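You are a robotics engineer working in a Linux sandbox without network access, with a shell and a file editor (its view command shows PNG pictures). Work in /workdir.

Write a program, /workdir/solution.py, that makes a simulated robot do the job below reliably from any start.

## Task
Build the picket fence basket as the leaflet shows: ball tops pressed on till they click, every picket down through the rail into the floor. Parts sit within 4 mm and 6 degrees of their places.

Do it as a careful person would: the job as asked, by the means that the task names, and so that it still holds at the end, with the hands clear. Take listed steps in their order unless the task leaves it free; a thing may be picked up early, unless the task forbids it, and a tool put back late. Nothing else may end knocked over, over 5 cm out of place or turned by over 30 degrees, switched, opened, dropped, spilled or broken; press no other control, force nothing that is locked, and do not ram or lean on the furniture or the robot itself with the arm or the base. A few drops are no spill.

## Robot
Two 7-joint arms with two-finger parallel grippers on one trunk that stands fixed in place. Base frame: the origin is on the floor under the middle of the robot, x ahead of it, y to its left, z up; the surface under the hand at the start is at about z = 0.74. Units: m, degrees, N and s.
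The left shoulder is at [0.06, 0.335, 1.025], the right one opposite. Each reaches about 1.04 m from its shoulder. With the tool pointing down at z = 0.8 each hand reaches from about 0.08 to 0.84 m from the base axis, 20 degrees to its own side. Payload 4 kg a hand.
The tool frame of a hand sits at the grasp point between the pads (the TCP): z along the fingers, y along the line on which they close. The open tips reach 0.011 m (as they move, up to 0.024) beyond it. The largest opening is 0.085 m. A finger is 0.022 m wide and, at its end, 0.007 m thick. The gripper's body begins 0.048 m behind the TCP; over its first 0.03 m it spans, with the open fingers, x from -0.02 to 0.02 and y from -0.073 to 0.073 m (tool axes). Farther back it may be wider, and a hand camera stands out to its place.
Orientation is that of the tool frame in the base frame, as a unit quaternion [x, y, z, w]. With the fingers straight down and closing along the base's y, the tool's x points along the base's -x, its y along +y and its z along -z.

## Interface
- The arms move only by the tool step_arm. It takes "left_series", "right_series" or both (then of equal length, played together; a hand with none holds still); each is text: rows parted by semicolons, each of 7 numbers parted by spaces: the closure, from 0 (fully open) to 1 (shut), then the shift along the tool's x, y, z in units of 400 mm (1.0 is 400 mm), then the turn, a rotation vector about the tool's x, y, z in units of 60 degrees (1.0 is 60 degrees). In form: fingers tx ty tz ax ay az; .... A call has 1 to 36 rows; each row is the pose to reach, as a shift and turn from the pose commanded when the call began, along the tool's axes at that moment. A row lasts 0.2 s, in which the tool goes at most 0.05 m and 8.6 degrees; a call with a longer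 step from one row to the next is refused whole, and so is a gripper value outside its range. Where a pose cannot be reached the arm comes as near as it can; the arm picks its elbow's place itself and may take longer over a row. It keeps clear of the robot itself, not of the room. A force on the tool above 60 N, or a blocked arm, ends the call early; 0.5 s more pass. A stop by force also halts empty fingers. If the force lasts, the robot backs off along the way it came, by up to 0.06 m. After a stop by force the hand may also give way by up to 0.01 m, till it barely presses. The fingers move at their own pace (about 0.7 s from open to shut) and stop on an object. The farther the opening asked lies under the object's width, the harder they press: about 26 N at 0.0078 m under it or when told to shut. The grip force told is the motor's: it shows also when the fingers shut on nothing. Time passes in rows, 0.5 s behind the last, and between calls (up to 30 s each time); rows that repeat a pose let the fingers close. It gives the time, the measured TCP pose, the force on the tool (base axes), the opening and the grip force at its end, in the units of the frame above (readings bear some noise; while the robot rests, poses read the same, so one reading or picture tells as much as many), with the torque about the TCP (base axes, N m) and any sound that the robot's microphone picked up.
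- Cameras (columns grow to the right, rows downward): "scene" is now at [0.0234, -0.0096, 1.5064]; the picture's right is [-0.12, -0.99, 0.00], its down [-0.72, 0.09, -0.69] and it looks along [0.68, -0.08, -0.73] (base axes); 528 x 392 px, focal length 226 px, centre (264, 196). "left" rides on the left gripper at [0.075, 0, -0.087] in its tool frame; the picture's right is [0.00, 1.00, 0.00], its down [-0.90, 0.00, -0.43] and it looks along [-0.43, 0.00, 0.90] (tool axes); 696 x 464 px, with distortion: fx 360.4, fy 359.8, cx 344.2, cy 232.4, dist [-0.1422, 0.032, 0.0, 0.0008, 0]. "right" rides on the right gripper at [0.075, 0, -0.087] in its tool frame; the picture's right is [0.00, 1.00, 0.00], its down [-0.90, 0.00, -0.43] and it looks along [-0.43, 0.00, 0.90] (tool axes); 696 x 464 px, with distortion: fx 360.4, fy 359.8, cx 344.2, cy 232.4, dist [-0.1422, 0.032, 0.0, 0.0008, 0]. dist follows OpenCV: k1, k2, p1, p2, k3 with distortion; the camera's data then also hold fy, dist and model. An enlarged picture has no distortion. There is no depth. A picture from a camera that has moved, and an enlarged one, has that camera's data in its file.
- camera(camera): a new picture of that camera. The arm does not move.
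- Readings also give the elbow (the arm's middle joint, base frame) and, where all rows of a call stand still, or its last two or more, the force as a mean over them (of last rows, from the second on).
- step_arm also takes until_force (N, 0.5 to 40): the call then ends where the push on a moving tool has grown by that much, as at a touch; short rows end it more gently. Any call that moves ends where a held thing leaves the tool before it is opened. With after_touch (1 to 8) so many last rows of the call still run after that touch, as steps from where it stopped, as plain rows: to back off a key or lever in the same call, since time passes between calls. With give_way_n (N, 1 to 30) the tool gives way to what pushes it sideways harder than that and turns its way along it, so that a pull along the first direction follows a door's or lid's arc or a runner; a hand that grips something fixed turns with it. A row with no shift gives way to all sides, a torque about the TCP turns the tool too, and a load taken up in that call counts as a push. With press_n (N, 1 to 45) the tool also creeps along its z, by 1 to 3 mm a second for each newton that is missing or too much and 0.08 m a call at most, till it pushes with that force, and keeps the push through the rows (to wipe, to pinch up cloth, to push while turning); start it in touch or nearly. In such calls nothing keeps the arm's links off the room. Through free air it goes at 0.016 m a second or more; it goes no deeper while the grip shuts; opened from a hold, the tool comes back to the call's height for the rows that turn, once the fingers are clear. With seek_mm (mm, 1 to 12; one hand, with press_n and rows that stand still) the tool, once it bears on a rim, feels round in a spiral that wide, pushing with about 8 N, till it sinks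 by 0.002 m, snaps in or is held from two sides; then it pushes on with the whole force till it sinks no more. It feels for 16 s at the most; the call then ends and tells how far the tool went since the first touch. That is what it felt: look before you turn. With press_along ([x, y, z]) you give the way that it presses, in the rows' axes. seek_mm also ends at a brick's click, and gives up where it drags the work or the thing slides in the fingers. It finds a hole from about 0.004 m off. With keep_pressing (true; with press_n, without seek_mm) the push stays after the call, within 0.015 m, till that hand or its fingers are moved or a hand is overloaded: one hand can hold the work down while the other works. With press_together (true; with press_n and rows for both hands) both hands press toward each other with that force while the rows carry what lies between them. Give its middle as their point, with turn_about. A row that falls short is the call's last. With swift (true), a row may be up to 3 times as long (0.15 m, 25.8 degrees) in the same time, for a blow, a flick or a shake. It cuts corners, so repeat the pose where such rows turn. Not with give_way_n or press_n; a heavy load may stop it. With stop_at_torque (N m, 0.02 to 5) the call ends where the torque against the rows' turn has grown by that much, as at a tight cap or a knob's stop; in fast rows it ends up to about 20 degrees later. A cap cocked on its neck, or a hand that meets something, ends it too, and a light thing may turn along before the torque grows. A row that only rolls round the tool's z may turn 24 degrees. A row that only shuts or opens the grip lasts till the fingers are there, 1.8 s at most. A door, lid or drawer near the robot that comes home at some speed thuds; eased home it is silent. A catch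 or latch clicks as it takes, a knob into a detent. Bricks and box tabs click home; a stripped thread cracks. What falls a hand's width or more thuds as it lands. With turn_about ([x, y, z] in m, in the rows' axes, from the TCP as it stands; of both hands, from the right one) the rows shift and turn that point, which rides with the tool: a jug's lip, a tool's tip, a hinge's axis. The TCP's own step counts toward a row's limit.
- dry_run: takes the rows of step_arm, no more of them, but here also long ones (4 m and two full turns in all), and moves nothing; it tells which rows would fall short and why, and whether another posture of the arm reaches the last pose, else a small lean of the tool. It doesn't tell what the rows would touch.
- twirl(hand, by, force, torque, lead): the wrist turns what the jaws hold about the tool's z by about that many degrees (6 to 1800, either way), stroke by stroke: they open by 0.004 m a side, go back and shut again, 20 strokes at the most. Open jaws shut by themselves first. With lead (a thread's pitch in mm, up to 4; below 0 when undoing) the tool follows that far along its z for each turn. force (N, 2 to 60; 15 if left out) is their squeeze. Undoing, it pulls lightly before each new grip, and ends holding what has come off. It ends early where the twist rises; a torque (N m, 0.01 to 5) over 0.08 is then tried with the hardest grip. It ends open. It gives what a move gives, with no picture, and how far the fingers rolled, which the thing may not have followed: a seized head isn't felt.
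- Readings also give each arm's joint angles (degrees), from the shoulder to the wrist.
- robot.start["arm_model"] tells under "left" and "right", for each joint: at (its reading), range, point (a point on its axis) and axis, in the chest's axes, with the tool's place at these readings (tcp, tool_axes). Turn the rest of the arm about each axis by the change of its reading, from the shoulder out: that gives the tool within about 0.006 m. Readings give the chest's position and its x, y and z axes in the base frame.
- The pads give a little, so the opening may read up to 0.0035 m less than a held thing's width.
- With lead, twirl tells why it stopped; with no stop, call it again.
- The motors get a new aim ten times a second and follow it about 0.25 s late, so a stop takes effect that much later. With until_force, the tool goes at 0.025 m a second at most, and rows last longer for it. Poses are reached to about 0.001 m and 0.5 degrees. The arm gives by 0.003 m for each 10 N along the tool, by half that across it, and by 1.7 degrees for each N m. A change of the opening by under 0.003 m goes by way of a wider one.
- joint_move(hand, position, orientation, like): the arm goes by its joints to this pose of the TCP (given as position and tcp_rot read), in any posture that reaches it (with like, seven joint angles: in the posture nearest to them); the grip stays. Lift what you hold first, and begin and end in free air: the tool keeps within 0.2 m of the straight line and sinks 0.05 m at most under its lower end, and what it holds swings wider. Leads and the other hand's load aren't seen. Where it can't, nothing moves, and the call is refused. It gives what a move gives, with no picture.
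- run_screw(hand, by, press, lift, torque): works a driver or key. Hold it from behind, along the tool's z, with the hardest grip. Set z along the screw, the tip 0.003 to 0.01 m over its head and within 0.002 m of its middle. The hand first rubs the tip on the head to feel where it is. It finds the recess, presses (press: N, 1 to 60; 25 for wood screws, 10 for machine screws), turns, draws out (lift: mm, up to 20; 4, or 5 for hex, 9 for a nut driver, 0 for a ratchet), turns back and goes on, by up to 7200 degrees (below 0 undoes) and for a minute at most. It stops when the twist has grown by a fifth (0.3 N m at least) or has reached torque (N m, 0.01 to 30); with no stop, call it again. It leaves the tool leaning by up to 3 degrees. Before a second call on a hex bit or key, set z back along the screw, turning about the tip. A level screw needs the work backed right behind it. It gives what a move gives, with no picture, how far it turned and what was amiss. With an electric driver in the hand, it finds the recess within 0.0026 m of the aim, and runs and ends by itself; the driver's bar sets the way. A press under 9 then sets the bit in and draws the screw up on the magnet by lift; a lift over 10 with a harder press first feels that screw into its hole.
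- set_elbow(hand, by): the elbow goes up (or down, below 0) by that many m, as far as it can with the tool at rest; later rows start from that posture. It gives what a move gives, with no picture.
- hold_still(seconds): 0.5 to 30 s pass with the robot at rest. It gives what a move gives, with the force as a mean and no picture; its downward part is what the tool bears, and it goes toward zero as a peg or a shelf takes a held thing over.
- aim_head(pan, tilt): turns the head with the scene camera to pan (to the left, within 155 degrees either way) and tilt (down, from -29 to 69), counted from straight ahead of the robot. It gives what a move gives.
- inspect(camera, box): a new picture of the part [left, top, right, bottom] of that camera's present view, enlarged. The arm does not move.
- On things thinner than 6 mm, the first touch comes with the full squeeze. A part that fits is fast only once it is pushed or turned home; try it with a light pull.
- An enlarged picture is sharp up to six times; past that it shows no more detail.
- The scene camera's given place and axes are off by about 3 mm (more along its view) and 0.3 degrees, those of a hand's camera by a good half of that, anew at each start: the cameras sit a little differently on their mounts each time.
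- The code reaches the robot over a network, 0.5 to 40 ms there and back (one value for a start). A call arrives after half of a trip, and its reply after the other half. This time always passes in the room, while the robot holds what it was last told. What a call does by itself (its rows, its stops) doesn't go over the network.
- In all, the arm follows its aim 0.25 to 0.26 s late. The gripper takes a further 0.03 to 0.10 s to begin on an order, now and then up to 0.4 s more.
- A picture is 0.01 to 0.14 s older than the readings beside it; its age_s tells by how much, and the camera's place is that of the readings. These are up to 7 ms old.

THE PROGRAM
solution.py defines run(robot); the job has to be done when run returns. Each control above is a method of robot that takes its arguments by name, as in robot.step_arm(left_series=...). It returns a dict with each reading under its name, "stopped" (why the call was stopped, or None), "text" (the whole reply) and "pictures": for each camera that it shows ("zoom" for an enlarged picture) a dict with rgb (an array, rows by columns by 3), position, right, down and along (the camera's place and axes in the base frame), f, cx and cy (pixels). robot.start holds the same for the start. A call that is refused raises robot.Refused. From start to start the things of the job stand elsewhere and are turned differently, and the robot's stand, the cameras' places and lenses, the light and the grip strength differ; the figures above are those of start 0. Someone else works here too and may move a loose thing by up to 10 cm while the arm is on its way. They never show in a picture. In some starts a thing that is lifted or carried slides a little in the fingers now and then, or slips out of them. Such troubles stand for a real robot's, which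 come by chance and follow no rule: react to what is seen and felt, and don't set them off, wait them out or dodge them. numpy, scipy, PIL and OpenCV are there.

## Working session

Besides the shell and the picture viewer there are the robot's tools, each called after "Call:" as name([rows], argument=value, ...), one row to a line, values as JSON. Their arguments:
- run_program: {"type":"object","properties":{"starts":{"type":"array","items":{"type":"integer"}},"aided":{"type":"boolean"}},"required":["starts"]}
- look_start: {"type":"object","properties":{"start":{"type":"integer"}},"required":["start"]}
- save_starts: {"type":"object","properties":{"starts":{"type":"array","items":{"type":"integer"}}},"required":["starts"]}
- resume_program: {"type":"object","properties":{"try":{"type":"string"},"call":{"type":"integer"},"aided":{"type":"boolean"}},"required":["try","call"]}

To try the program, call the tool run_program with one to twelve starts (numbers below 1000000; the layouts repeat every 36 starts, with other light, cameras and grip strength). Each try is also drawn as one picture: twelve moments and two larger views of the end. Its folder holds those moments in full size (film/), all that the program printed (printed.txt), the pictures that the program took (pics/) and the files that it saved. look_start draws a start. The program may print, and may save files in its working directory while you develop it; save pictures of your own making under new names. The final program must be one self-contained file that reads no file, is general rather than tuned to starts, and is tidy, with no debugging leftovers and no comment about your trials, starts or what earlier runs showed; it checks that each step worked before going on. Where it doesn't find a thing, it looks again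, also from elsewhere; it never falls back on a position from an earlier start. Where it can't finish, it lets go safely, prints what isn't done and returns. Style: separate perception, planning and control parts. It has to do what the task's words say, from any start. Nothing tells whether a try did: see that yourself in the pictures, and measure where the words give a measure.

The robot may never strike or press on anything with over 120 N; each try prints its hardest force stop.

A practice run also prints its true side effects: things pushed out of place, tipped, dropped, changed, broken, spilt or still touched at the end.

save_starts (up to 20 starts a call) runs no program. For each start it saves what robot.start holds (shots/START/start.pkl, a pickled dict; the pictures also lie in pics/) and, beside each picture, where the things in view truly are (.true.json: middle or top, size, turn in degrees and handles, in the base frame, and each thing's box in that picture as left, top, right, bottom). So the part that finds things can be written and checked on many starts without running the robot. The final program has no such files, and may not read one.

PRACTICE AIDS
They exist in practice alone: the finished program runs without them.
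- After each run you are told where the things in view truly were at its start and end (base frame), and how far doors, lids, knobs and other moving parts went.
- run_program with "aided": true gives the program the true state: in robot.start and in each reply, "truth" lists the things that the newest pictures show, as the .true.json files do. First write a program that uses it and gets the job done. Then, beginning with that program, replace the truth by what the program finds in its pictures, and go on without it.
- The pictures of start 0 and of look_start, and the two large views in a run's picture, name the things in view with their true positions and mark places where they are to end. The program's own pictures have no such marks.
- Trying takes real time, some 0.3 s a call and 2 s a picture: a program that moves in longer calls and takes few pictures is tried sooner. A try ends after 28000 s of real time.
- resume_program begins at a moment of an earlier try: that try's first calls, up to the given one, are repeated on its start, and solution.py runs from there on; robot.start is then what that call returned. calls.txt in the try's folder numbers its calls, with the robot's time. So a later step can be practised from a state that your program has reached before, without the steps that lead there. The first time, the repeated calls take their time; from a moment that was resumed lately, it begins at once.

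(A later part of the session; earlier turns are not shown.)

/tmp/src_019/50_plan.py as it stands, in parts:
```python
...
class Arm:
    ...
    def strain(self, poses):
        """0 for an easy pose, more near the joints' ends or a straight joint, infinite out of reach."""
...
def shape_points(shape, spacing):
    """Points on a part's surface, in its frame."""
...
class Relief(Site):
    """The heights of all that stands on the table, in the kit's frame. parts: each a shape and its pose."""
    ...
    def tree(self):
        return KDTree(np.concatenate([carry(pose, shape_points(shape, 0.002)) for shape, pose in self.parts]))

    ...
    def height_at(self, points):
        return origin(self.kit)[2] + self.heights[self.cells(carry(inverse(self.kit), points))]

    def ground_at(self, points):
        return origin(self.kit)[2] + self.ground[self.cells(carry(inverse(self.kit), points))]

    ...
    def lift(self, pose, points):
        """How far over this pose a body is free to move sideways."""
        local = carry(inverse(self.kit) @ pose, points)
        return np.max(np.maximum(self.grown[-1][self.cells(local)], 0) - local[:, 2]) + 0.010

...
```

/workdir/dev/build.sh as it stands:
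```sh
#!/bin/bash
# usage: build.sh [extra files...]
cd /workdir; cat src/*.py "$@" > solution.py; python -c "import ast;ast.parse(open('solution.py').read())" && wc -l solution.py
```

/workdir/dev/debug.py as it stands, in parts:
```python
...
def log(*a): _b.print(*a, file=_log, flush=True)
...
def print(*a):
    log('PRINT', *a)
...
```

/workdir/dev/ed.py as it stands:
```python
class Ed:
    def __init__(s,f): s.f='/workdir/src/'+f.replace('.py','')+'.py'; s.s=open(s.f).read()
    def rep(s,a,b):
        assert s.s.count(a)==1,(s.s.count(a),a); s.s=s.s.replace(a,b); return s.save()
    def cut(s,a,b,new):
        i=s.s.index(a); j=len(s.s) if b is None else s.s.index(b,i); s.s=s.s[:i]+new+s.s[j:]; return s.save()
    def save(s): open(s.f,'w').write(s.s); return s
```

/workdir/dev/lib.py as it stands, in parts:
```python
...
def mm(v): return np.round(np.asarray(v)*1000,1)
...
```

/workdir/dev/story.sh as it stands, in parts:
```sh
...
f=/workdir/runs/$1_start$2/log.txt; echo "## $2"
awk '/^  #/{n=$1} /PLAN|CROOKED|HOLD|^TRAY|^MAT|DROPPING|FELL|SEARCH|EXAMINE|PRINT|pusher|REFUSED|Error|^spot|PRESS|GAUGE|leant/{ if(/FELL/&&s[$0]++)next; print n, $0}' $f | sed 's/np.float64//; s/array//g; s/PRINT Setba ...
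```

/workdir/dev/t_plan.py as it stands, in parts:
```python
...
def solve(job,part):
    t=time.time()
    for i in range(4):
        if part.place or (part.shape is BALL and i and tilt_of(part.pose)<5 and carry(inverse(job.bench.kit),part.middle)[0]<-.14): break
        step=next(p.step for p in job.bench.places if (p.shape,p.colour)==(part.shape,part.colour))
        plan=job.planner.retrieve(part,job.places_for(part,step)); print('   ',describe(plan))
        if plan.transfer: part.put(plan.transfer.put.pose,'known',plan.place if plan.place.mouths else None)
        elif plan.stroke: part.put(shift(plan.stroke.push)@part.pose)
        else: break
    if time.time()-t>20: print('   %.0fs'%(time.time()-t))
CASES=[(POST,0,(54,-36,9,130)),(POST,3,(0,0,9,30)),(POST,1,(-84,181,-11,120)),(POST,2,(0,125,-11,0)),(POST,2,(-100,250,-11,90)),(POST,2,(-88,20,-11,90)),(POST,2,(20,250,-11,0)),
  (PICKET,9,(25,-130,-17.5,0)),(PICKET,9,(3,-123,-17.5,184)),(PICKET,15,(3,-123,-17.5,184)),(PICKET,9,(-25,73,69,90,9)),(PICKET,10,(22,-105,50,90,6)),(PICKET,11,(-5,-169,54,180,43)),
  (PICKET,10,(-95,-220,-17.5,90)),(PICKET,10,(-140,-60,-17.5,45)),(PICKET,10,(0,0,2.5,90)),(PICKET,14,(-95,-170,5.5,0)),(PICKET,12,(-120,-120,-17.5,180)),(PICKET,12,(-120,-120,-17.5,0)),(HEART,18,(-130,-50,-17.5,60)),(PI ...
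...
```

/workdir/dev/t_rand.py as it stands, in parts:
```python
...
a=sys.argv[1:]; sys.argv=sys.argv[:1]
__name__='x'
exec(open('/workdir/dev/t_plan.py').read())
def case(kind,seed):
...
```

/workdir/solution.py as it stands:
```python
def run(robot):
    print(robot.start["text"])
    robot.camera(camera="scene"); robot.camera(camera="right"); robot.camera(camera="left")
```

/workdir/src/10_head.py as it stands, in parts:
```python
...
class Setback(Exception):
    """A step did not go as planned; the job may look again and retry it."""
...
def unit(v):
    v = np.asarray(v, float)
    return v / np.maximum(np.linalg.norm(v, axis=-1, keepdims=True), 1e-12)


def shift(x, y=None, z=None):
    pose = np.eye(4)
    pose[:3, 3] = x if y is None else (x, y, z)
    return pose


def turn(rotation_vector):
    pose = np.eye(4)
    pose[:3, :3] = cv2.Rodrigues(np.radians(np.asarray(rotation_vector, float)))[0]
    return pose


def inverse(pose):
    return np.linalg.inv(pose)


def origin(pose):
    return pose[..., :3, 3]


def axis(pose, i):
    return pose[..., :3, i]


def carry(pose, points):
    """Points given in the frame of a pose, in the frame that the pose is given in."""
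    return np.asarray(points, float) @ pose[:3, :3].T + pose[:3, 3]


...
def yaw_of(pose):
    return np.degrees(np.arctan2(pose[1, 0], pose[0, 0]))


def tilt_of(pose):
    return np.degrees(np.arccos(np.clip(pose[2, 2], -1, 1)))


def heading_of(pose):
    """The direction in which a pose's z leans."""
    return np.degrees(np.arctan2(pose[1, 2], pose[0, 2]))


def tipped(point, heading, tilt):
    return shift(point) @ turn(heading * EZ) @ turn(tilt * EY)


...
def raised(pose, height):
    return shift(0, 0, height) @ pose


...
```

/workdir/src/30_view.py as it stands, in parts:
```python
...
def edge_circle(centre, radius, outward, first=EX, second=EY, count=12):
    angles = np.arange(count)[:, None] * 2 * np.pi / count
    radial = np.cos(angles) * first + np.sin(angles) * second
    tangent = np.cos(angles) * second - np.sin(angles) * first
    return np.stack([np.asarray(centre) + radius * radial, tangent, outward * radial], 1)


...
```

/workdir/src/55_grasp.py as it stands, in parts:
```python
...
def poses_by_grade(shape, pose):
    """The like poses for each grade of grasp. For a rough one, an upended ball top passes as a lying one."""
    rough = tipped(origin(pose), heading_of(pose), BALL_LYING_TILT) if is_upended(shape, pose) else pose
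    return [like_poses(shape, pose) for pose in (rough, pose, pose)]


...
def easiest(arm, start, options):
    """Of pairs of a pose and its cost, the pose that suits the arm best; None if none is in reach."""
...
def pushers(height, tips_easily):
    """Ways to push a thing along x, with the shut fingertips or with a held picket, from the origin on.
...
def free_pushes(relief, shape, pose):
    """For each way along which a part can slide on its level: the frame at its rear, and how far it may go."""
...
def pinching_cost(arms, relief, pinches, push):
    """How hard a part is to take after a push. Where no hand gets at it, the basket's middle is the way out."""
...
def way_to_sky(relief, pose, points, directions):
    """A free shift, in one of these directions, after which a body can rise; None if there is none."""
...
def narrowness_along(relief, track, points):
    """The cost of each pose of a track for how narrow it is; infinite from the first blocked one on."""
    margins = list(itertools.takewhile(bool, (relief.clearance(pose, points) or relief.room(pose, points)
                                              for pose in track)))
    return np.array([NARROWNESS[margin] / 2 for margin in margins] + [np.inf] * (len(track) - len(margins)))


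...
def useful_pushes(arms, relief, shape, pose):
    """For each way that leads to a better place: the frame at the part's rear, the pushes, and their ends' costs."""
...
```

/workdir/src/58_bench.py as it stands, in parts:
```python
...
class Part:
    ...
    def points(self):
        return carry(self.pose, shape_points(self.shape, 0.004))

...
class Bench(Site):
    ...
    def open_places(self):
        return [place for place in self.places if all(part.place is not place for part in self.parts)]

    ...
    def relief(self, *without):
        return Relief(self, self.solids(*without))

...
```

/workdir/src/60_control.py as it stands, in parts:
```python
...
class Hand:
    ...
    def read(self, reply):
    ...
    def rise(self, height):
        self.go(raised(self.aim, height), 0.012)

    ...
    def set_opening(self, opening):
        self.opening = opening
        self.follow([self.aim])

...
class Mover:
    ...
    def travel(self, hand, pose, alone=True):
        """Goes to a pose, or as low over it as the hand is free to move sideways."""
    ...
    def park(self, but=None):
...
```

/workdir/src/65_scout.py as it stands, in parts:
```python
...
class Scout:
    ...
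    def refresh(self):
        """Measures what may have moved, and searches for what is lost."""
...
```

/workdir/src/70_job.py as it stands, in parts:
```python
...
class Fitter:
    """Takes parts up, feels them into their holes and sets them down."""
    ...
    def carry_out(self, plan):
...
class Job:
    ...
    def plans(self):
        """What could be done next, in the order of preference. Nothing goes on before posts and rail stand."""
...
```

```bash
cd /workdir; cat > /tmp/t2.py <<'EOF'
import sys
A=sys.argv[1:]; sys.argv=sys.argv[:1]
exec(open('/workdir/dev/t_rand.py').read())
for seed,h in ((2,-158),(31,-98),(45,-173)):
    job,part=case('ball',seed); b=job.bench; relief=b.relief(part); arms=job.mover.arms; pose=part.pose; shape=BALL
    tools=list(pushers(np.ptp(carry(pose, shape_points(shape, 0.003))[:, 2]), False))
    for rear,pushes,ends in useful_pushes(arms,relief,BALL,pose):
        if round(yaw_of(rear))!=h: continue
        print(ends.round())
        for g,t,p,c in tools[::3]:
            if not g: continue
            track = np.array([shift(push) @ rear @ t for push in (0 * EX, *pushes)]); pk=t@inverse(g.tool)
            w=way_to_sky(relief, track[0], p, (-axis(rear, 0), axis(rear@pk,2)))
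            n=narrowness_along(relief,track,p)
            if pk[1,1]>0: print(round(np.degrees(np.arcsin(pk[0,2]))),round(180-tilt_of(g.tool)),None if w is None else mm(w),n[np.isfinite(n)],[a.strain(track[0]).round(1) for a in arms])
EOF
python /tmp/t2.py | sed 's/np.float64//g'
```

```text
== ball 2 lay 30 done 5 [71, 50, 12, 68, 82]
[inf 54. 52. 49. 47. 44. 42. 41. 40. 40. 41. 43. 46. 49. 52.]
-48 15 None [] [(inf), (inf)]
-48 0 None [] [(inf), (inf)]
-48 15 None [] [(inf), (inf)]
-32 15 [ 0.  0. -0.] [2.   6.   0.15 0.   0.6  6.  ] [(inf), (inf)]
-32 0 [ 0.  0. -0.] [2.   6.   0.15 0.   0.6  6.  ] [(inf), (inf)]
-32 15 [ 0.  0. -0.] [2.   6.   0.15 0.   0.6  6.  ] [(inf), (inf)]
-16 15 [ 0.  0. -0.] [2. 6. 2.] [(inf), (inf)]
-16 0 [ 0.  0. -0.] [2. 6. 2.] [(inf), (inf)]
-16 15 [ 0.  0. -0.] [2. 6. 2.] [(inf), (inf)]
0 15 [ 0.  0. -0.] [6.] [(0.9), (inf)]
0 0 [ 0.  0. -0.] [6.] [(1.5), (inf)]
0 15 [ 0.  0. -0.] [6.] [(inf), (inf)]
14 15 None [] [(1.9), (inf)]
14 0 None [] [(inf), (0.5)]
14 15 None [] [(inf), (0.0)]
== ball 31 lay 19 done 6 [25, 89, 12, 18, 82]
[70. 65. 60. 56. 51. 46. 42. 16. 16. 39. 43. 49. 54. 59. 64. 69. 74. inf]
-48 15 [ 0.  0. -0.] [12.    0.15  0.    0.    0.    0.    0.    0.6   6.  ] [(0.2), (inf)]
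-48 0 [ 0.  0. -0.] [12.    0.15  0.    0.    0.    0.    0.    0.6  12.  ] [(1.4), (inf)]
-48 15 [ 0.  0. -0.] [12.    0.15  0.    0.    0.    0.    0.    0.6  12.  ] [(2.6), (inf)]
-32 15 [ 0.  0. -0.] [12.    0.15  0.    0.    0.6 ] [(1.9), (inf)]
-32 0 [ 0.  0. -0.] [12.    0.15  0.    0.    0.6 ] [(inf), (inf)]
-32 15 [ 0.  0. -0.] [12.    0.15  0.    0.    0.6 ] [(inf), (inf)]
-16 15 [ 0.  0. -0.] [12.  0.  2.] [(inf), (1.6)]
-16 0 [ 0.  0. -0.] [12.  0.  2.] [(inf), (3.2)]
-16 15 [ 0.  0. -0.] [12.  0.  2.] [(inf), (inf)]
0 15 [ 0.  0. -0.] [12.] [(0.9), (0.0)]
0 0 [ 0.  0. -0.] [12.] [(2.4), (0.5)]
0 15 [ 0.  0. -0.] [12.] [(inf), (1.0)]
14 15 None [] [(0.3), (0.0)]
14 0 None [] [(1.2), (1.0)]
14 15 None [] [(2.0), (2.1)]
== ball 45 lay 33 done 7 [54, 5, 12, 287, 82]
[inf 39. 15. 14. 11. 11. 11. 14. 41. inf inf inf]
-48 15 None [] [(inf), (inf)]
-48 0 None [] [(inf), (inf)]
-48 15 None [] [(inf), (inf)]
-32 15 [19.8  2.6 -0. ] [0.15 0.   0.   0.6 ] [(inf), (inf)]
-32 0 [19.8  2.6 -0. ] [0.15 0.   0.   0.6 ] [(inf), (inf)]
-32 15 [19.8  2.6 -0. ] [0.15 0.   0.   0.6 ] [(inf), (inf)]
-16 15 [19.8  2.6 -0. ] [0. 6.] [(0.4), (inf)]
-16 0 [19.8  2.6 -0. ] [0. 6.] [(1.7), (inf)]
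-16 15 [19.8  2.6 -0. ] [0. 6.] [(inf), (inf)]
0 15 None [] [(0.6), (0.2)]
0 0 None [] [(1.5), (0.0)]
0 15 None [] [(1.9), (0.0)]
14 15 None [] [(1.8), (0.0)]
14 0 None [] [(inf), (0.0)]
14 15 None [] [(inf), (0.0)]
```

```bash
cd /workdir/dev && cat > /tmp/e.py <<'EOF'
from ed import Ed
e=Ed('55_grasp')
e.cut("def free_pushes","def plain_pinches",'''def free_pushes(relief, shape, pose):
    """For each way along which a part can slide: the frame at its rear, the pushes, and how far each takes it.

    Only a ball top may go over an edge, that of the basket's floor.
    """
    body, middle = carry(pose, shape_points(shape, 0.003)), carry(pose, shape.middle)
    level, core = body[:, 2].min(), middle + 0.94 * (body - middle)
    may_roll_off = shape is BALL and abs(level - origin(relief.floor)[2]) < 0.004
    if shape is BALL:
        headings = yaw_of(relief.kit) + np.arange(0, 360, 7.5)
    else:
        headings = heading_of(pose) + np.array([0, -8, 8, 180, 172, 188, 90, 270])
    for heading in headings:
        way, pairs = axis(turn(heading * EZ), 0), []
        for push in np.arange(0.01, 0.2, 0.01)[:, None] * way:
            end, moved = middle + push, core + push
            heights, falls = relief.height_at(moved), level - relief.ground_at(edge_circle(end, 0.0085, 1)[:, 0])
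            if (np.max(heights - moved[:, 2], initial=0, where=heights < level + 0.05) > 0.002
                    or relief.tree.query(moved, distance_upper_bound=0.002)[0].min() < 0.0012
                    or (np.abs(falls).max() > 0.003 and not may_roll_off)
                    or np.max(relief.ground_at(moved)) > level + 0.003
                    or carry(inverse(relief.kit), end)[0] < MAT_X[0] - 0.022):
                break
            if np.mean(falls > 0.003) > 0.6:
                pairs.append((push, push + 0.035 * way - falls.max() * EZ))
                break
            pairs.append((push, push))
        if pairs:
            rear = middle + (np.min((body - middle) @ way) - 0.003) * way
            yield shift(*rear[:2], level) @ turn(heading * EZ), *np.swapaxes(pairs, 0, 1)


''')
e.rep('''    for rear, lengths in free_pushes(relief, shape, pose) if worthwhile > 0 else ():
        pushes = lengths[:, None] * axis(rear, 0)
        ends = np.array([pinching_cost(arms, relief, pinches, push) for push in pushes])
        yield rear, pushes, np.where(ends < worthwhile, ends + lengths / 0.04, np.inf)
''','''    for rear, pushes, moves in free_pushes(relief, shape, pose) if worthwhile > 0 else ():
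        ends = np.array([pinching_cost(arms, relief, pinches, move) for move in moves])
        yield rear, pushes, np.where(ends < worthwhile, ends + np.linalg.norm(moves * (25, 25, 400), axis=1), np.inf)
''')
EOF
PYTHONPATH=. python /tmp/e.py; cd ..
export OMP_NUM_THREADS=1 OPENBLAS_NUM_THREADS=1; (python dev/t_rand.py ball 2 14 21 >/tmp/o0 & python dev/t_rand.py ball 31 45 48 >/tmp/o1; wait); cat /tmp/o0 /tmp/o1 | sed 's/ball top//' | cut -c1-130
```

```text
== ball 2 lay 30 done 5 [71, 50, 12, 68, 82]
     43.2 PUSH right [19.3  5.2  0. ] with pink picket lean 32 in [-9.7 -2.6 -0. ]
     43.0 PUSH right [9.7 2.6 0. ] with pink picket lean 32 in [-29.   -7.8  -0. ]
     42.1 PUSH right [10.  0.  0.] with pink picket lean 32 in [-40.  -0.  -0.]
     28.1 left -> [-155.   50.] step 0 tilt 82; 9.2+5.1 lean 0 0 g [ 8.9  0.  -5.3] way 0
   96s
== ball 14 lay 5 done 7 [35, 71, 12, 274, 82]
     35.2 PUSH right [ 5.2 39.7  0. ] with pink picket lean 32 in [-0. -0. -0.]
     35.4 PUSH left [9.7 2.6 0. ] with None lean 30 in [-3.9 14.5 26. ]
     31.4 PUSH left [9.7 2.6 0. ] with None lean 30 in [-2.6  9.7 17.3]
     28.2 PUSH left [9.7 2.6 0. ] with None lean 30 in [-2.6  9.7 17.3]
   118s
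== ball 21 lay 10 done 6 [37, 65, 12, 152, 82]
     42.6 PUSH right [50.  0.  0.] with pink picket lean 32 in [-0. -0. -0.]
     35.7 PUSH left [-2.6  9.7  0. ] with None lean 15 in [ 0. -0. -0.]
     33.7 PUSH left [ 0. 10.  0.] with None lean 15 in [ 5.2 -0.  19.3]
     31.6 PUSH left [ 0. 10.  0.] with None lean 15 in [ 5.2 -0.  19.3]
   115s
== ball 31 lay 19 done 6 [25, 89, 12, 18, 82]
     28.9 PUSH right [ 2.6 19.8  0. ] with pink picket lean 16 in [-0. -0. -0.]
     32.5 PUSH right [5.  8.7 0. ] with pink picket lean 35 in [-15. -26.  -0.]
     32.0 PUSH left [9.7 2.6 0. ] with None lean 30 in [-3.9 14.5 26. ]
     30.7 left -> [  0. 250.] step 0 tilt 82; 9.4+8.2 lean 11 11 g [ 4.4  2.6 -3.9] way 0
   127s
== ball 45 lay 33 done 7 [54, 5, 12, 287, 82]
     31.4 PUSH right [38.6 10.4  0. ] with pink picket lean 32 in [-0. -0. -0.]
     33.8 left -> [  0. 250.] step 0 tilt 82; 12.2+8.2 lean 11 11 g [ 4.4  2.6 -3.9] way 0
     13.1 left -> [-64. -88.] step 4 tilt 0; 4.6+6.5 lean 37 45 g [-3.5  0.  -3.5] way 0
   92s
== ball 48 lay 4 done 6 [-26, 76, 12, 212, 82]
     33.6 PUSH right [-20.   34.6   0. ] with pink picket lean 32 in [ 0. -0. -0.]
     33.6 PUSH left [-9.9  1.3  0. ] with None lean 30 in [ 1.3  9.9 17.3]
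     30.5 PUSH left [-10.   0.   0.] with None lean 15 in [110.  -0.  -0.]
     29.8 PUSH left [-10.   0.   0.] with None lean 15 in [0.  2.6 9.7]
   125s
```

```bash
cd /workdir; python - <<'EOF'
s=open('dev/t_plan.py').read()
s=s.replace("        elif plan.stroke: part.put(shift(plan.stroke.push)@part.pose)\n","""        elif plan.stroke:
            part.put(shift(plan.stroke.push)@part.pose); G=Relief(job.bench)
            if part.shape is BALL and part.points[:,2].min()-G.ground_at(part.middle)>0.01:
                p=shift(0.03*unit(plan.stroke.push))@part.pose; part.put(raised(p,G.ground_at(origin(p))+0.0122-origin(p)[2])); print('    fell to',mm(carry(inverse(job.bench.kit),part.middle)))
""")
open('dev/t_plan.py','w').write(s)
EOF
export OMP_NUM_THREADS=1 OPENBLAS_NUM_THREADS=1; (timeout 560 python -u dev/t_rand.py ball 2 14 21 31 45 48 >/tmp/o0 & timeout 560 python -u dev/t_rand.py picket 2 6 11 25 35 38 46 48 50 51 53 67 >/tmp/o1; wait); cat /tmp/o0 /tmp/o1 | sed 's/ball top//' | cut -c1-130
```

```text
== ball 2 lay 30 done 5 [71, 50, 12, 68, 82]
     43.2 PUSH right [19.3  5.2  0. ] with pink picket lean 32 in [-9.7 -2.6 -0. ]
    fell to [117.3  59.3  -8.4]
     32.6 PUSH left [-7.9 -6.1  0. ] with None lean 15 in [15.9 12.2 -0. ]
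     26.5 PUSH right [ 0. 90.  0.] with pink picket lean 35 in [-0. -0. -0.]
     17.9 left -> [-145.   45.] step 0 tilt 0; 4.8+8.3 lean 22 60 g [ 4.3  0.  -2.5] way 0
   52s
== ball 14 lay 5 done 7 [35, 71, 12, 274, 82]
     35.2 PUSH right [ 5.2 39.7  0. ] with pink picket lean 32 in [-0. -0. -0.]
    fell to [ 43.7 144.   -8.4]
     15.3 left -> [  0. 250.] step 0 tilt 82; 1.2+0.9 lean 15 15 g [8.9 0.  1.1] way 0
     12.4 left -> [-64. -88.] step 4 tilt 0; 4.6+6.2 lean 37 45 g [-3.5  0.  -3.5] way 0
   43s
== ball 21 lay 10 done 6 [37, 65, 12, 152, 82]
     42.6 PUSH right [50.  0.  0.] with pink picket lean 32 in [-0. -0. -0.]
    fell to [120.6  63.5  -8.4]
     23.1 left -> [  0. 250.] step 0 tilt 82; 7.2+2.5 lean 15 0 g [ 5.   0.  -0.7] way 0
     12.7 left -> [64. 88.] step 4 tilt 0; 4.6+6.3 lean 37 45 g [-3.5  0.  -3.5] way 0
   48s
== ball 31 lay 19 done 6 [25, 89, 12, 18, 82]
     28.9 PUSH right [ 2.6 19.8  0. ] with pink picket lean 16 in [-0. -0. -0.]
    fell to [ 28.  137.   -8.4]
     24.3 left -> [  0. 250.] step 0 tilt 82; 6.4+5.0 lean 10 5 g [ 5.2  3.1 -4.8] way 0
     12.8 left -> [-64. -88.] step 4 tilt 0; 5.7+5.1 lean 44 38 g [-3.  0. -4.] way 0
   44s
== ball 45 lay 33 done 7 [54, 5, 12, 287, 82]
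     31.4 PUSH right [38.6 10.4  0. ] with pink picket lean 32 in [-0. -0. -0.]
    fell to [120.9  27.  -20.4]
    NO WAY
   53s
== ball 48 lay 4 done 6 [-26, 76, 12, 212, 82]
     33.6 PUSH right [-20.   34.6   0. ] with pink picket lean 32 in [ 0. -0. -0.]
    fell to [-57.2 139.   -8.4]
     24.9 left -> [-155.   50.] step 0 tilt 82; 6.3+5.4 lean 5 5 g [ 5.2  3.1 -4.8] way 0
     12.4 left -> [-64. -88.] step 4 tilt 0; 5.6+5.1 lean 44 38 g [-3.  0. -4.] way 0
   64s
== picket 2 lay 30 done 11 [71, 5, 3, 68, 90]
    NO WAY
== picket 6 lay 16 done 12 [-72, -39, 3, 243, 90]
    white picket 62.4 PUSH right [28.9 40.8  0. ] with pink picket lean 16 in [-0. -0. -0.]
    white picket 59.0 PUSH right [ 26.7 -13.7   0. ] with pink picket lean 48 in [-35.6  18.3  -0. ]
    NO WAY
   26s
== picket 11 lay 4 done 13 [-13, -58, 3, 85, 90]
    white picket 56.1 PUSH right [ 6.5 69.7  0. ] with pink picket lean 35 in [-0. -0. -0.]
    NO WAY
== picket 25 lay 18 done 9 [62, 23, 3, 330, 90]
    white picket 39.1 PUSH right [ 7.9 -6.1  0. ] with pink picket lean 20 in [11.4 -8.9 58.2]
    NO WAY
== picket 35 lay 3 done 13 [-4, -18, 3, 58, 90]
    white picket 63.4 PUSH right [ 8.3 18.2  0. ] with pink picket lean 32 in [-11.  -24.1  42.4]
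    NO WAY
== picket 38 lay 8 done 11 [13, -61, 3, 194, 90]
    white picket 38.7 PUSH right [-14.8  58.1   0. ] with pink picket lean 14 in [-3.  11.7 48.5]
    white picket 10.8 left HANDOVER -> [64.  0.] step 5 tilt 0; 6.0+1.2 lean 0 0 g [ 2.1  0.  58. ] way 0
== picket 46 lay 18 done 9 [64, 26, 3, 24, 90]
    NO WAY
== picket 48 lay 4 done 14 [17, -5, 3, 319, 90]
    NO WAY
== picket 50 lay 28 done 17 [-15, -32, 3, 23, 90]
    pink picket 44.5 PUSH left [-51.2 -31.3   0. ] with white picket lean 14 in [-6.2 -3.8 29.1]
    pink picket 14.4 left HANDOVER -> [-64. -43.] step 6 tilt 0; 8.0+1.2 lean 15 0 g [ 4.2  0.  16.3] way [-110.1  -47.7    3. ]
== picket 51 lay 13 done 12 [-59, 8, 3, 218, 90]
    white picket 68.1 PUSH right [ 12.2 -15.8   0. ] with pink picket lean 50 in [-24.5  31.6  -0. ]
    NO WAY
== picket 53 lay 27 done 16 [2, 29, 3, 323, 90]
    pink picket 59.8 PUSH right [-24.2 -31.9   0. ] with pink picket lean 14 in [ 0.  0. -0.]
    pink picket 32.3 PUSH right [-42.3  42.5   0. ] with pink picket lean 0 in [ 0. -0. -0.]
    pink picket 20.6 right HANDOVER -> [-64. -43.] step 6 tilt 0; 14.2+1.2 lean 15 0 g [-0.7  0.  16.3] way [-95.6  72.5   3. ]
   21s
== picket 67 lay 28 done 10 [72, 1, 3, 122, 90]
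    NO WAY
```

```bash
cd /workdir; cat > dev/ball_in.py <<'EOF'
# ---- deliberate drops of ball tops ----
_rng = np.random.default_rng()
_insert = Fitter.insert; NB = [0]
def _insert2(self, hand, pose, mouths):
    part = hand.part
    if part.shape is BALL and not getattr(part, 'dropped', 0) and NB[0] < 3:
        part.dropped = 1; NB[0] += 1
        if NB[0] % 2:
            tool = self.bench.floor @ shift(_rng.uniform(-.036, .036), _rng.uniform(-.06, .06), 0.125) @ shift(-origin(pose)) @ pose @ inverse(hand.hold)
            self.mover.travel(hand, tool)
        else:
            c = carry(self.bench.kit, (0.02, 0.25, 0.03) if hand.side == 'left' else (-0.13, -0.03, 0.03))
            opts = [(tipped(c, h, 70) @ turn(a * EZ) @ inverse(hand.hold), 0) for h in range(0, 360, 30) for a in (0, 180)]
            R = self.bench.relief(part)
            self.mover.travel(hand, easiest(hand.arm, hand.aim, [(t, 200 * max(R.lift(t, hand.body), 0)) for t, _ in opts]))
        log('DROPPING', part, mm(carry(inverse(self.bench.kit), origin(hand.pose @ hand.hold))))
        hand.part = None; hand.set_opening(0.036); part.put(hand.pose @ hand.hold, 'lost'); hand.rise(0.04); SPY.hold_still(seconds=3)
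        raise Setback('test drop')
    return _insert(self, hand, pose, mouths)
Fitter.insert = _insert2
_advance = Job.advance
def _advance2(self):
    self.scout.refresh()
    plan = next((plan for plan in self.plans() if np.isfinite(plan.cost)), None)
    if plan is None or (plan.place and plan.place.step > 4):
        log('PRINT END', [str(p) for p in self.bench.open_places() if p.step < 5]); self.mover.park(); raise RuntimeError('end')
    self.fitter.carry_out(plan); return True
Job.advance = _advance2
EOF
dev/build.sh dev/debug.py dev/collect.py dev/ball_in.py
```

```text
2897 solution.py
```

Call:
run_program(starts=[2,7,12,19,25,31], aided=true)

```text
start 2: the program ran to its end; ended at 779 s after 313 calls; force stops 0; side effects: none; picture: runs/024_start2/film.png
truly, at the start (base frame, m): fence rail middle [0.52, 0.28, 0.77], turned -90.0 degrees; fence post middle [0.36, 0.361, 0.813], turned -90.0 degrees; fence post middle [0.36, 0.307, 0.813], turned -90.0 degrees; fence post middle [0.36, 0.253, 0.813], turned -90.0 degrees; fence post middle [0.36, 0.199, 0.813], turned -90.0 degrees; fence picket middle [0.452, -0.195, 0.822], turned -90.0 degrees; heart picket middle [0.541, -0.195, 0.836], turned -90.0 degrees; fence picket middle [0.362, -0.14, 0.822], turned -90.0 degrees; fence picket middle [0.452, -0.14, 0.822], turned -90.0 degrees; fence picket middle [0.542, -0.14, 0.822], turned -90.0 degrees; fence picket middle [0.542, -0.305, 0.822], turned -90.0 degrees; fence picket middle [0.362, -0.25, 0.822], turned -90.0 degrees; fence picket middle [0.452, -0.25, 0.822], turned -90.0 degrees; fence picket middle [0.542, -0.25, 0.822], turned -90.0 degrees; fence picket middle [0.362, -0.195, 0.822], turned -90.0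 degrees; ball top middle [0.362, 0.451, 0.755], turned 13.0 degrees
truly, at the end (base frame, m): fence rail middle [0.5, 0.03, 0.858], turned -90.0 degrees; fence post middle [0.436, -0.058, 0.815], turned -119.0 degrees; fence post middle [0.436, 0.118, 0.815], turned -105.0 degrees; fence picket middle [0.452, -0.195, 0.822], turned -90.0 degrees; heart picket middle [0.54, -0.195, 0.836], turned -90.0 degrees; fence picket middle [0.362, -0.14, 0.822], turned -90.0 degrees; fence picket middle [0.452, -0.14, 0.822], turned -90.0 degrees; fence picket middle [0.542, -0.14, 0.822], turned -90.0 degrees; fence picket middle [0.542, -0.305, 0.822], turned -90.0 degrees; fence picket middle [0.362, -0.25, 0.822], turned -90.0 degrees; fence picket middle [0.452, -0.25, 0.822], turned -90.0 degrees; fence picket middle [0.542, -0.25, 0.822], turned -90.0 degrees; fence picket middle [0.362, -0.195, 0.822], turned -90.0 degrees; ball top middle [0.564, 0.118, 0.877], turned -131.0 degrees; ball top middle [0.436, -0.058, 0.877], turned -170.0 degrees; ball top middle [0.436, 0.118, 0.877], turned 31.0 degrees
                                                        ^^^^^^^^^^^^^^^^^^^^^^^^^
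RuntimeError: end

start 7: the program ran to its end; ended at 1274 s after 439 calls; force stops 0; side effects: none; picture: runs/024_start7/film.png
truly, at the start (base frame, m): fence rail middle [0.52, 0.28, 0.77], turned -90.0 degrees; fence post middle [0.36, 0.361, 0.813], turned -90.0 degrees; fence post middle [0.36, 0.307, 0.813], turned -90.0 degrees; fence post middle [0.36, 0.253, 0.813], turned -90.0 degrees; fence post middle [0.36, 0.199, 0.813], turned -90.0 degrees; fence picket middle [0.452, -0.195, 0.822], turned -90.0 degrees; heart picket middle [0.541, -0.195, 0.836], turned -90.0 degrees; fence picket middle [0.362, -0.14, 0.822], turned -90.0 degrees; fence picket middle [0.452, -0.14, 0.822], turned -90.0 degrees; fence picket middle [0.542, -0.14, 0.822], turned -90.0 degrees; fence picket middle [0.542, -0.305, 0.822], turned -90.0 degrees; fence picket middle [0.362, -0.25, 0.822], turned -90.0 degrees; fence picket middle [0.452, -0.25, 0.822], turned -90.0 degrees; fence picket middle [0.542, -0.25, 0.822], turned -90.0 degrees; fence picket middle [0.362, -0.195, 0.822], turned -90.0 degrees; ball top middle [0.378, 0.474, 0.751], turned -75.0 degrees
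truly, at the end (base frame, m): fence rail middle [0.5, 0.03, 0.858], turned -90.0 degrees; fence post middle [0.437, -0.058, 0.815], turned -120.0 degrees; fence post middle [0.436, 0.118, 0.815], turned -105.0 degrees; fence picket middle [0.45, -0.195, 0.822], turned -90.0 degrees; heart picket middle [0.54, -0.195, 0.836], turned -90.0 degrees; fence picket middle [0.36, -0.139, 0.822], turned -90.0 degrees; fence picket middle [0.45, -0.14, 0.822], turned -90.0 degrees; fence picket middle [0.54, -0.14, 0.822], turned -90.0 degrees; fence picket middle [0.54, -0.305, 0.822], turned -90.0 degrees; fence picket middle [0.362, -0.25, 0.822], turned -90.0 degrees; fence picket middle [0.452, -0.25, 0.822], turned -90.0 degrees; fence picket middle [0.54, -0.25, 0.822], turned -90.0 degrees; fence picket middle [0.36, -0.195, 0.822], turned -90.0 degrees; ball top middle [0.564, 0.118, 0.877], turned 75.0 degrees; ball top middle [0.437, -0.058, 0.877], turned 90.0 degrees; ball top middle [0.565, -0.058, 0.877], turned -21.0 degrees
                                                        ^^^^^^^^^^^^^^^^^^^^^^^^^
RuntimeError: end

start 12: the program ran to its end; ended at 1272 s after 425 calls; force stops 0; side effects: none; picture: runs/024_start12/film.png
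truly, at the start (base frame, m): fence rail middle [0.57, 0.33, 0.77], turned -90.0 degrees; fence post middle [0.41, 0.411, 0.813], turned -90.0 degrees; fence post middle [0.41, 0.357, 0.813], turned -90.0 degrees; fence post middle [0.41, 0.303, 0.813], turned -90.0 degrees; fence post middle [0.41, 0.249, 0.813], turned -90.0 degrees; fence picket middle [0.502, -0.145, 0.822], turned -90.0 degrees; heart picket middle [0.591, -0.145, 0.836], turned -90.0 degrees; fence picket middle [0.412, -0.09, 0.822], turned -90.0 degrees; fence picket middle [0.502, -0.09, 0.822], turned -90.0 degrees; fence picket middle [0.592, -0.09, 0.822], turned -90.0 degrees; fence picket middle [0.592, -0.255, 0.822], turned -90.0 degrees; fence picket middle [0.412, -0.2, 0.822], turned -90.0 degrees; fence picket middle [0.502, -0.2, 0.822], turned -90.0 degrees; fence picket middle [0.592, -0.2, 0.822], turned -90.0 degrees; fence picket middle [0.412, -0.145, 0.822], turned -90.0 degrees; ball top middle [0.356, 0.243, 0.767], turned 122.0 degrees
truly, at the end (base frame, m): fence rail middle [0.55, 0.081, 0.858], turned -90.0 degrees; fence post middle [0.486, -0.008, 0.815], turned -133.0 degrees; fence post middle [0.486, 0.168, 0.815], turned -90.0 degrees; fence picket middle [0.5, -0.145, 0.822], turned -90.0 degrees; heart picket middle [0.59, -0.145, 0.836], turned -90.0 degrees; fence picket middle [0.411, -0.091, 0.822], turned -90.0 degrees; fence picket middle [0.5, -0.09, 0.822], turned -90.0 degrees; fence picket middle [0.59, -0.09, 0.822], turned -90.0 degrees; fence picket middle [0.59, -0.255, 0.822], turned -90.0 degrees; fence picket middle [0.41, -0.2, 0.822], turned -90.0 degrees; fence picket middle [0.5, -0.2, 0.822], turned -90.0 degrees; fence picket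 middle [0.59, -0.2, 0.822], turned -90.0 degrees; fence picket middle [0.41, -0.145, 0.822], turned -90.0 degrees; ball top middle [0.486, -0.008, 0.877], turned 128.0 degrees; ball top middle [0.614, 0.168, 0.877], turned 1.0 degrees; ball top middle [0.486, 0.168, 0.877], turned -166.0 degrees
                                                        ^^^^^^^^^^^^^^^^^^^^^^^^^
RuntimeError: end

start 19: the program ran to its end; ended at 1193 s after 398 calls; force stops 0; side effects: none; picture: runs/024_start19/film.png
truly, at the start (base frame, m): fence rail middle [0.47, 0.23, 0.77], turned -90.0 degrees; fence post middle [0.31, 0.311, 0.813], turned -90.0 degrees; fence post middle [0.31, 0.257, 0.813], turned -90.0 degrees; fence post middle [0.31, 0.203, 0.813], turned -90.0 degrees; fence post middle [0.31, 0.149, 0.813], turned -90.0 degrees; fence picket middle [0.402, -0.245, 0.822], turned -90.0 degrees; heart picket middle [0.491, -0.245, 0.836], turned -90.0 degrees; fence picket middle [0.312, -0.19, 0.822], turned -90.0 degrees; fence picket middle [0.402, -0.19, 0.822], turned -90.0 degrees; fence picket middle [0.492, -0.19, 0.822], turned -90.0 degrees; fence picket middle [0.492, -0.355, 0.822], turned -90.0 degrees; fence picket middle [0.312, -0.3, 0.822], turned -90.0 degrees; fence picket middle [0.402, -0.3, 0.822], turned -90.0 degrees; fence picket middle [0.492, -0.3, 0.822], turned -90.0 degrees; fence picket middle [0.312, -0.245, 0.822], turned -90.0 degrees; ball top middle [0.36, 0.158, 0.767], turned -179.0 degrees
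truly, at the end (base frame, m): fence rail middle [0.45, -0.019, 0.858], turned -90.0 degrees; fence post middle [0.386, 0.068, 0.815], turned -120.0 degrees; fence post middle [0.386, -0.108, 0.815], turned -107.0 degrees; fence picket middle [0.402, -0.245, 0.822], turned -90.0 degrees; heart picket middle [0.49, -0.245, 0.836], turned -90.0 degrees; fence picket middle [0.312, -0.19, 0.822], turned -90.0 degrees; fence picket middle [0.401, -0.189, 0.822], turned -90.0 degrees; fence picket middle [0.492, -0.19, 0.822], turned -90.0 degrees; fence picket middle [0.49, -0.355, 0.822], turned -90.0 degrees; fence picket middle [0.312, -0.3, 0.822], turned -90.0 degrees; fence picket middle [0.402, -0.3, 0.822], turned -90.0 degrees; fence picket middle [0.492, -0.3, 0.822], turned -90.0 degrees; fence picket middle [0.312, -0.245, 0.822], turned -90.0 degrees; ball top middle [0.386, -0.108, 0.877], turned 157.0 degrees; ball top middle [0.514, -0.108, 0.877], turned -118.0 degrees; ball top middle [0.514, 0.068, 0.877], turned 180.0 degrees
                                                        ^^^^^^^^^^^^^^^^^^^^^^^^^
RuntimeError: end

start 25: the program ran to its end; ended at 1138 s after 393 calls; force stops 0; side effects: none; picture: runs/024_start25/film.png
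truly, at the start (base frame, m): fence rail middle [0.52, 0.28, 0.77], turned -90.0 degrees; fence post middle [0.36, 0.361, 0.813], turned -90.0 degrees; fence post middle [0.36, 0.307, 0.813], turned -90.0 degrees; fence post middle [0.36, 0.253, 0.813], turned -90.0 degrees; fence post middle [0.36, 0.199, 0.813], turned -90.0 degrees; fence picket middle [0.452, -0.195, 0.822], turned -90.0 degrees; heart picket middle [0.541, -0.195, 0.836], turned -90.0 degrees; fence picket middle [0.362, -0.14, 0.822], turned -90.0 degrees; fence picket middle [0.452, -0.14, 0.822], turned -90.0 degrees; fence picket middle [0.542, -0.14, 0.822], turned -90.0 degrees; fence picket middle [0.542, -0.305, 0.822], turned -90.0 degrees; fence picket middle [0.362, -0.25, 0.822], turned -90.0 degrees; fence picket middle [0.452, -0.25, 0.822], turned -90.0 degrees; fence picket middle [0.542, -0.25, 0.822], turned -90.0 degrees; fence picket middle [0.362, -0.195, 0.822], turned -90.0 degrees; ball top middle [0.326, 0.058, 0.767], turned 167.0 degrees
truly, at the end (base frame, m): fence rail middle [0.5, 0.031, 0.858], turned -90.0 degrees; fence post middle [0.564, 0.119, 0.815], turned -104.0 degrees; fence post middle [0.437, -0.058, 0.815], turned -121.0 degrees; fence post middle [0.436, 0.118, 0.815], turned -105.0 degrees; fence picket middle [0.452, -0.195, 0.822], turned -90.0 degrees; heart picket middle [0.54, -0.195, 0.836], turned -90.0 degrees; fence picket middle [0.357, -0.14, 0.822], turned -90.0 degrees; fence picket middle [0.452, -0.14, 0.822], turned -90.0 degrees; fence picket middle [0.542, -0.14, 0.822], turned -90.0 degrees; fence picket middle [0.54, -0.305, 0.822], turned -90.0 degrees; fence picket middle [0.362, -0.25, 0.822], turned -90.0 degrees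; fence picket middle [0.452, -0.25, 0.822], turned -90.0 degrees; fence picket middle [0.542, -0.25, 0.822], turned -90.0 degrees; fence picket middle [0.362, -0.195, 0.822], turned -90.0 degrees; ball top middle [0.436, 0.118, 0.877], turned -162.0 degrees; ball top middle [0.565, -0.057, 0.877], turned 31.0 degrees
                                                        ^^^^^^^^^^^^^^^^^^^^^^^^^
RuntimeError: end

start 31: the program ran to its end; ended at 1222 s after 418 calls; force stops 0; side effects: none; picture: runs/024_start31/film.png
truly, at the start (base frame, m): fence rail middle [0.57, 0.18, 0.77], turned -90.0 degrees; fence post middle [0.41, 0.261, 0.813], turned -90.0 degrees; fence post middle [0.41, 0.207, 0.813], turned -90.0 degrees; fence post middle [0.41, 0.153, 0.813], turned -90.0 degrees; fence post middle [0.41, 0.099, 0.813], turned -90.0 degrees; fence picket middle [0.502, -0.295, 0.822], turned -90.0 degrees; heart picket middle [0.591, -0.295, 0.836], turned -90.0 degrees; fence picket middle [0.412, -0.24, 0.822], turned -90.0 degrees; fence picket middle [0.502, -0.24, 0.822], turned -90.0 degrees; fence picket middle [0.592, -0.24, 0.822], turned -90.0 degrees; fence picket middle [0.592, -0.405, 0.822], turned -90.0 degrees; fence picket middle [0.412, -0.35, 0.822], turned -90.0 degrees; fence picket middle [0.502, -0.35, 0.822], turned -90.0 degrees; fence picket middle [0.592, -0.35, 0.822], turned -90.0 degrees; fence picket middle [0.412, -0.295, 0.822], turned -90.0 degrees; ball top middle [0.753, -0.123, 0.751], turned -117.0 degrees
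truly, at the end (base frame, m): fence rail middle [0.55, -0.07, 0.858], turned -90.0 degrees; fence post middle [0.486, 0.018, 0.815], turned -105.0 degrees; fence post middle [0.486, -0.158, 0.815], turned -106.0 degrees; fence post middle [0.614, -0.158, 0.815], turned -75.0 degrees; fence picket middle [0.5, -0.295, 0.822], turned -90.0 degrees; heart picket middle [0.59, -0.295, 0.836], turned -90.0 degrees; fence picket middle [0.407, -0.239, 0.822], turned -90.0 degrees; fence picket middle [0.5, -0.24, 0.822], turned -90.0 degrees; fence picket middle [0.59, -0.24, 0.822], turned -90.0 degrees; fence picket middle [0.59, -0.405, 0.822], turned -90.0 degrees; fence picket middle [0.41, -0.35, 0.822], turned -90.0 degrees; fence picket middle [0.5, -0.35, 0.822], turned -90.0 degrees; fence picket middle [0.59, -0.35, 0.822], turned -90.0 degrees; fence picket middle [0.41, -0.295, 0.822], turned -90.0 degrees; ball top middle [0.486, -0.158, 0.877], turned -8.0 degrees; ball top middle [0.486, 0.018, 0.877], turned 89.0 degrees
                                                        ^^^^^^^^^^^^^^^^^^^^^^^^^
RuntimeError: end
```

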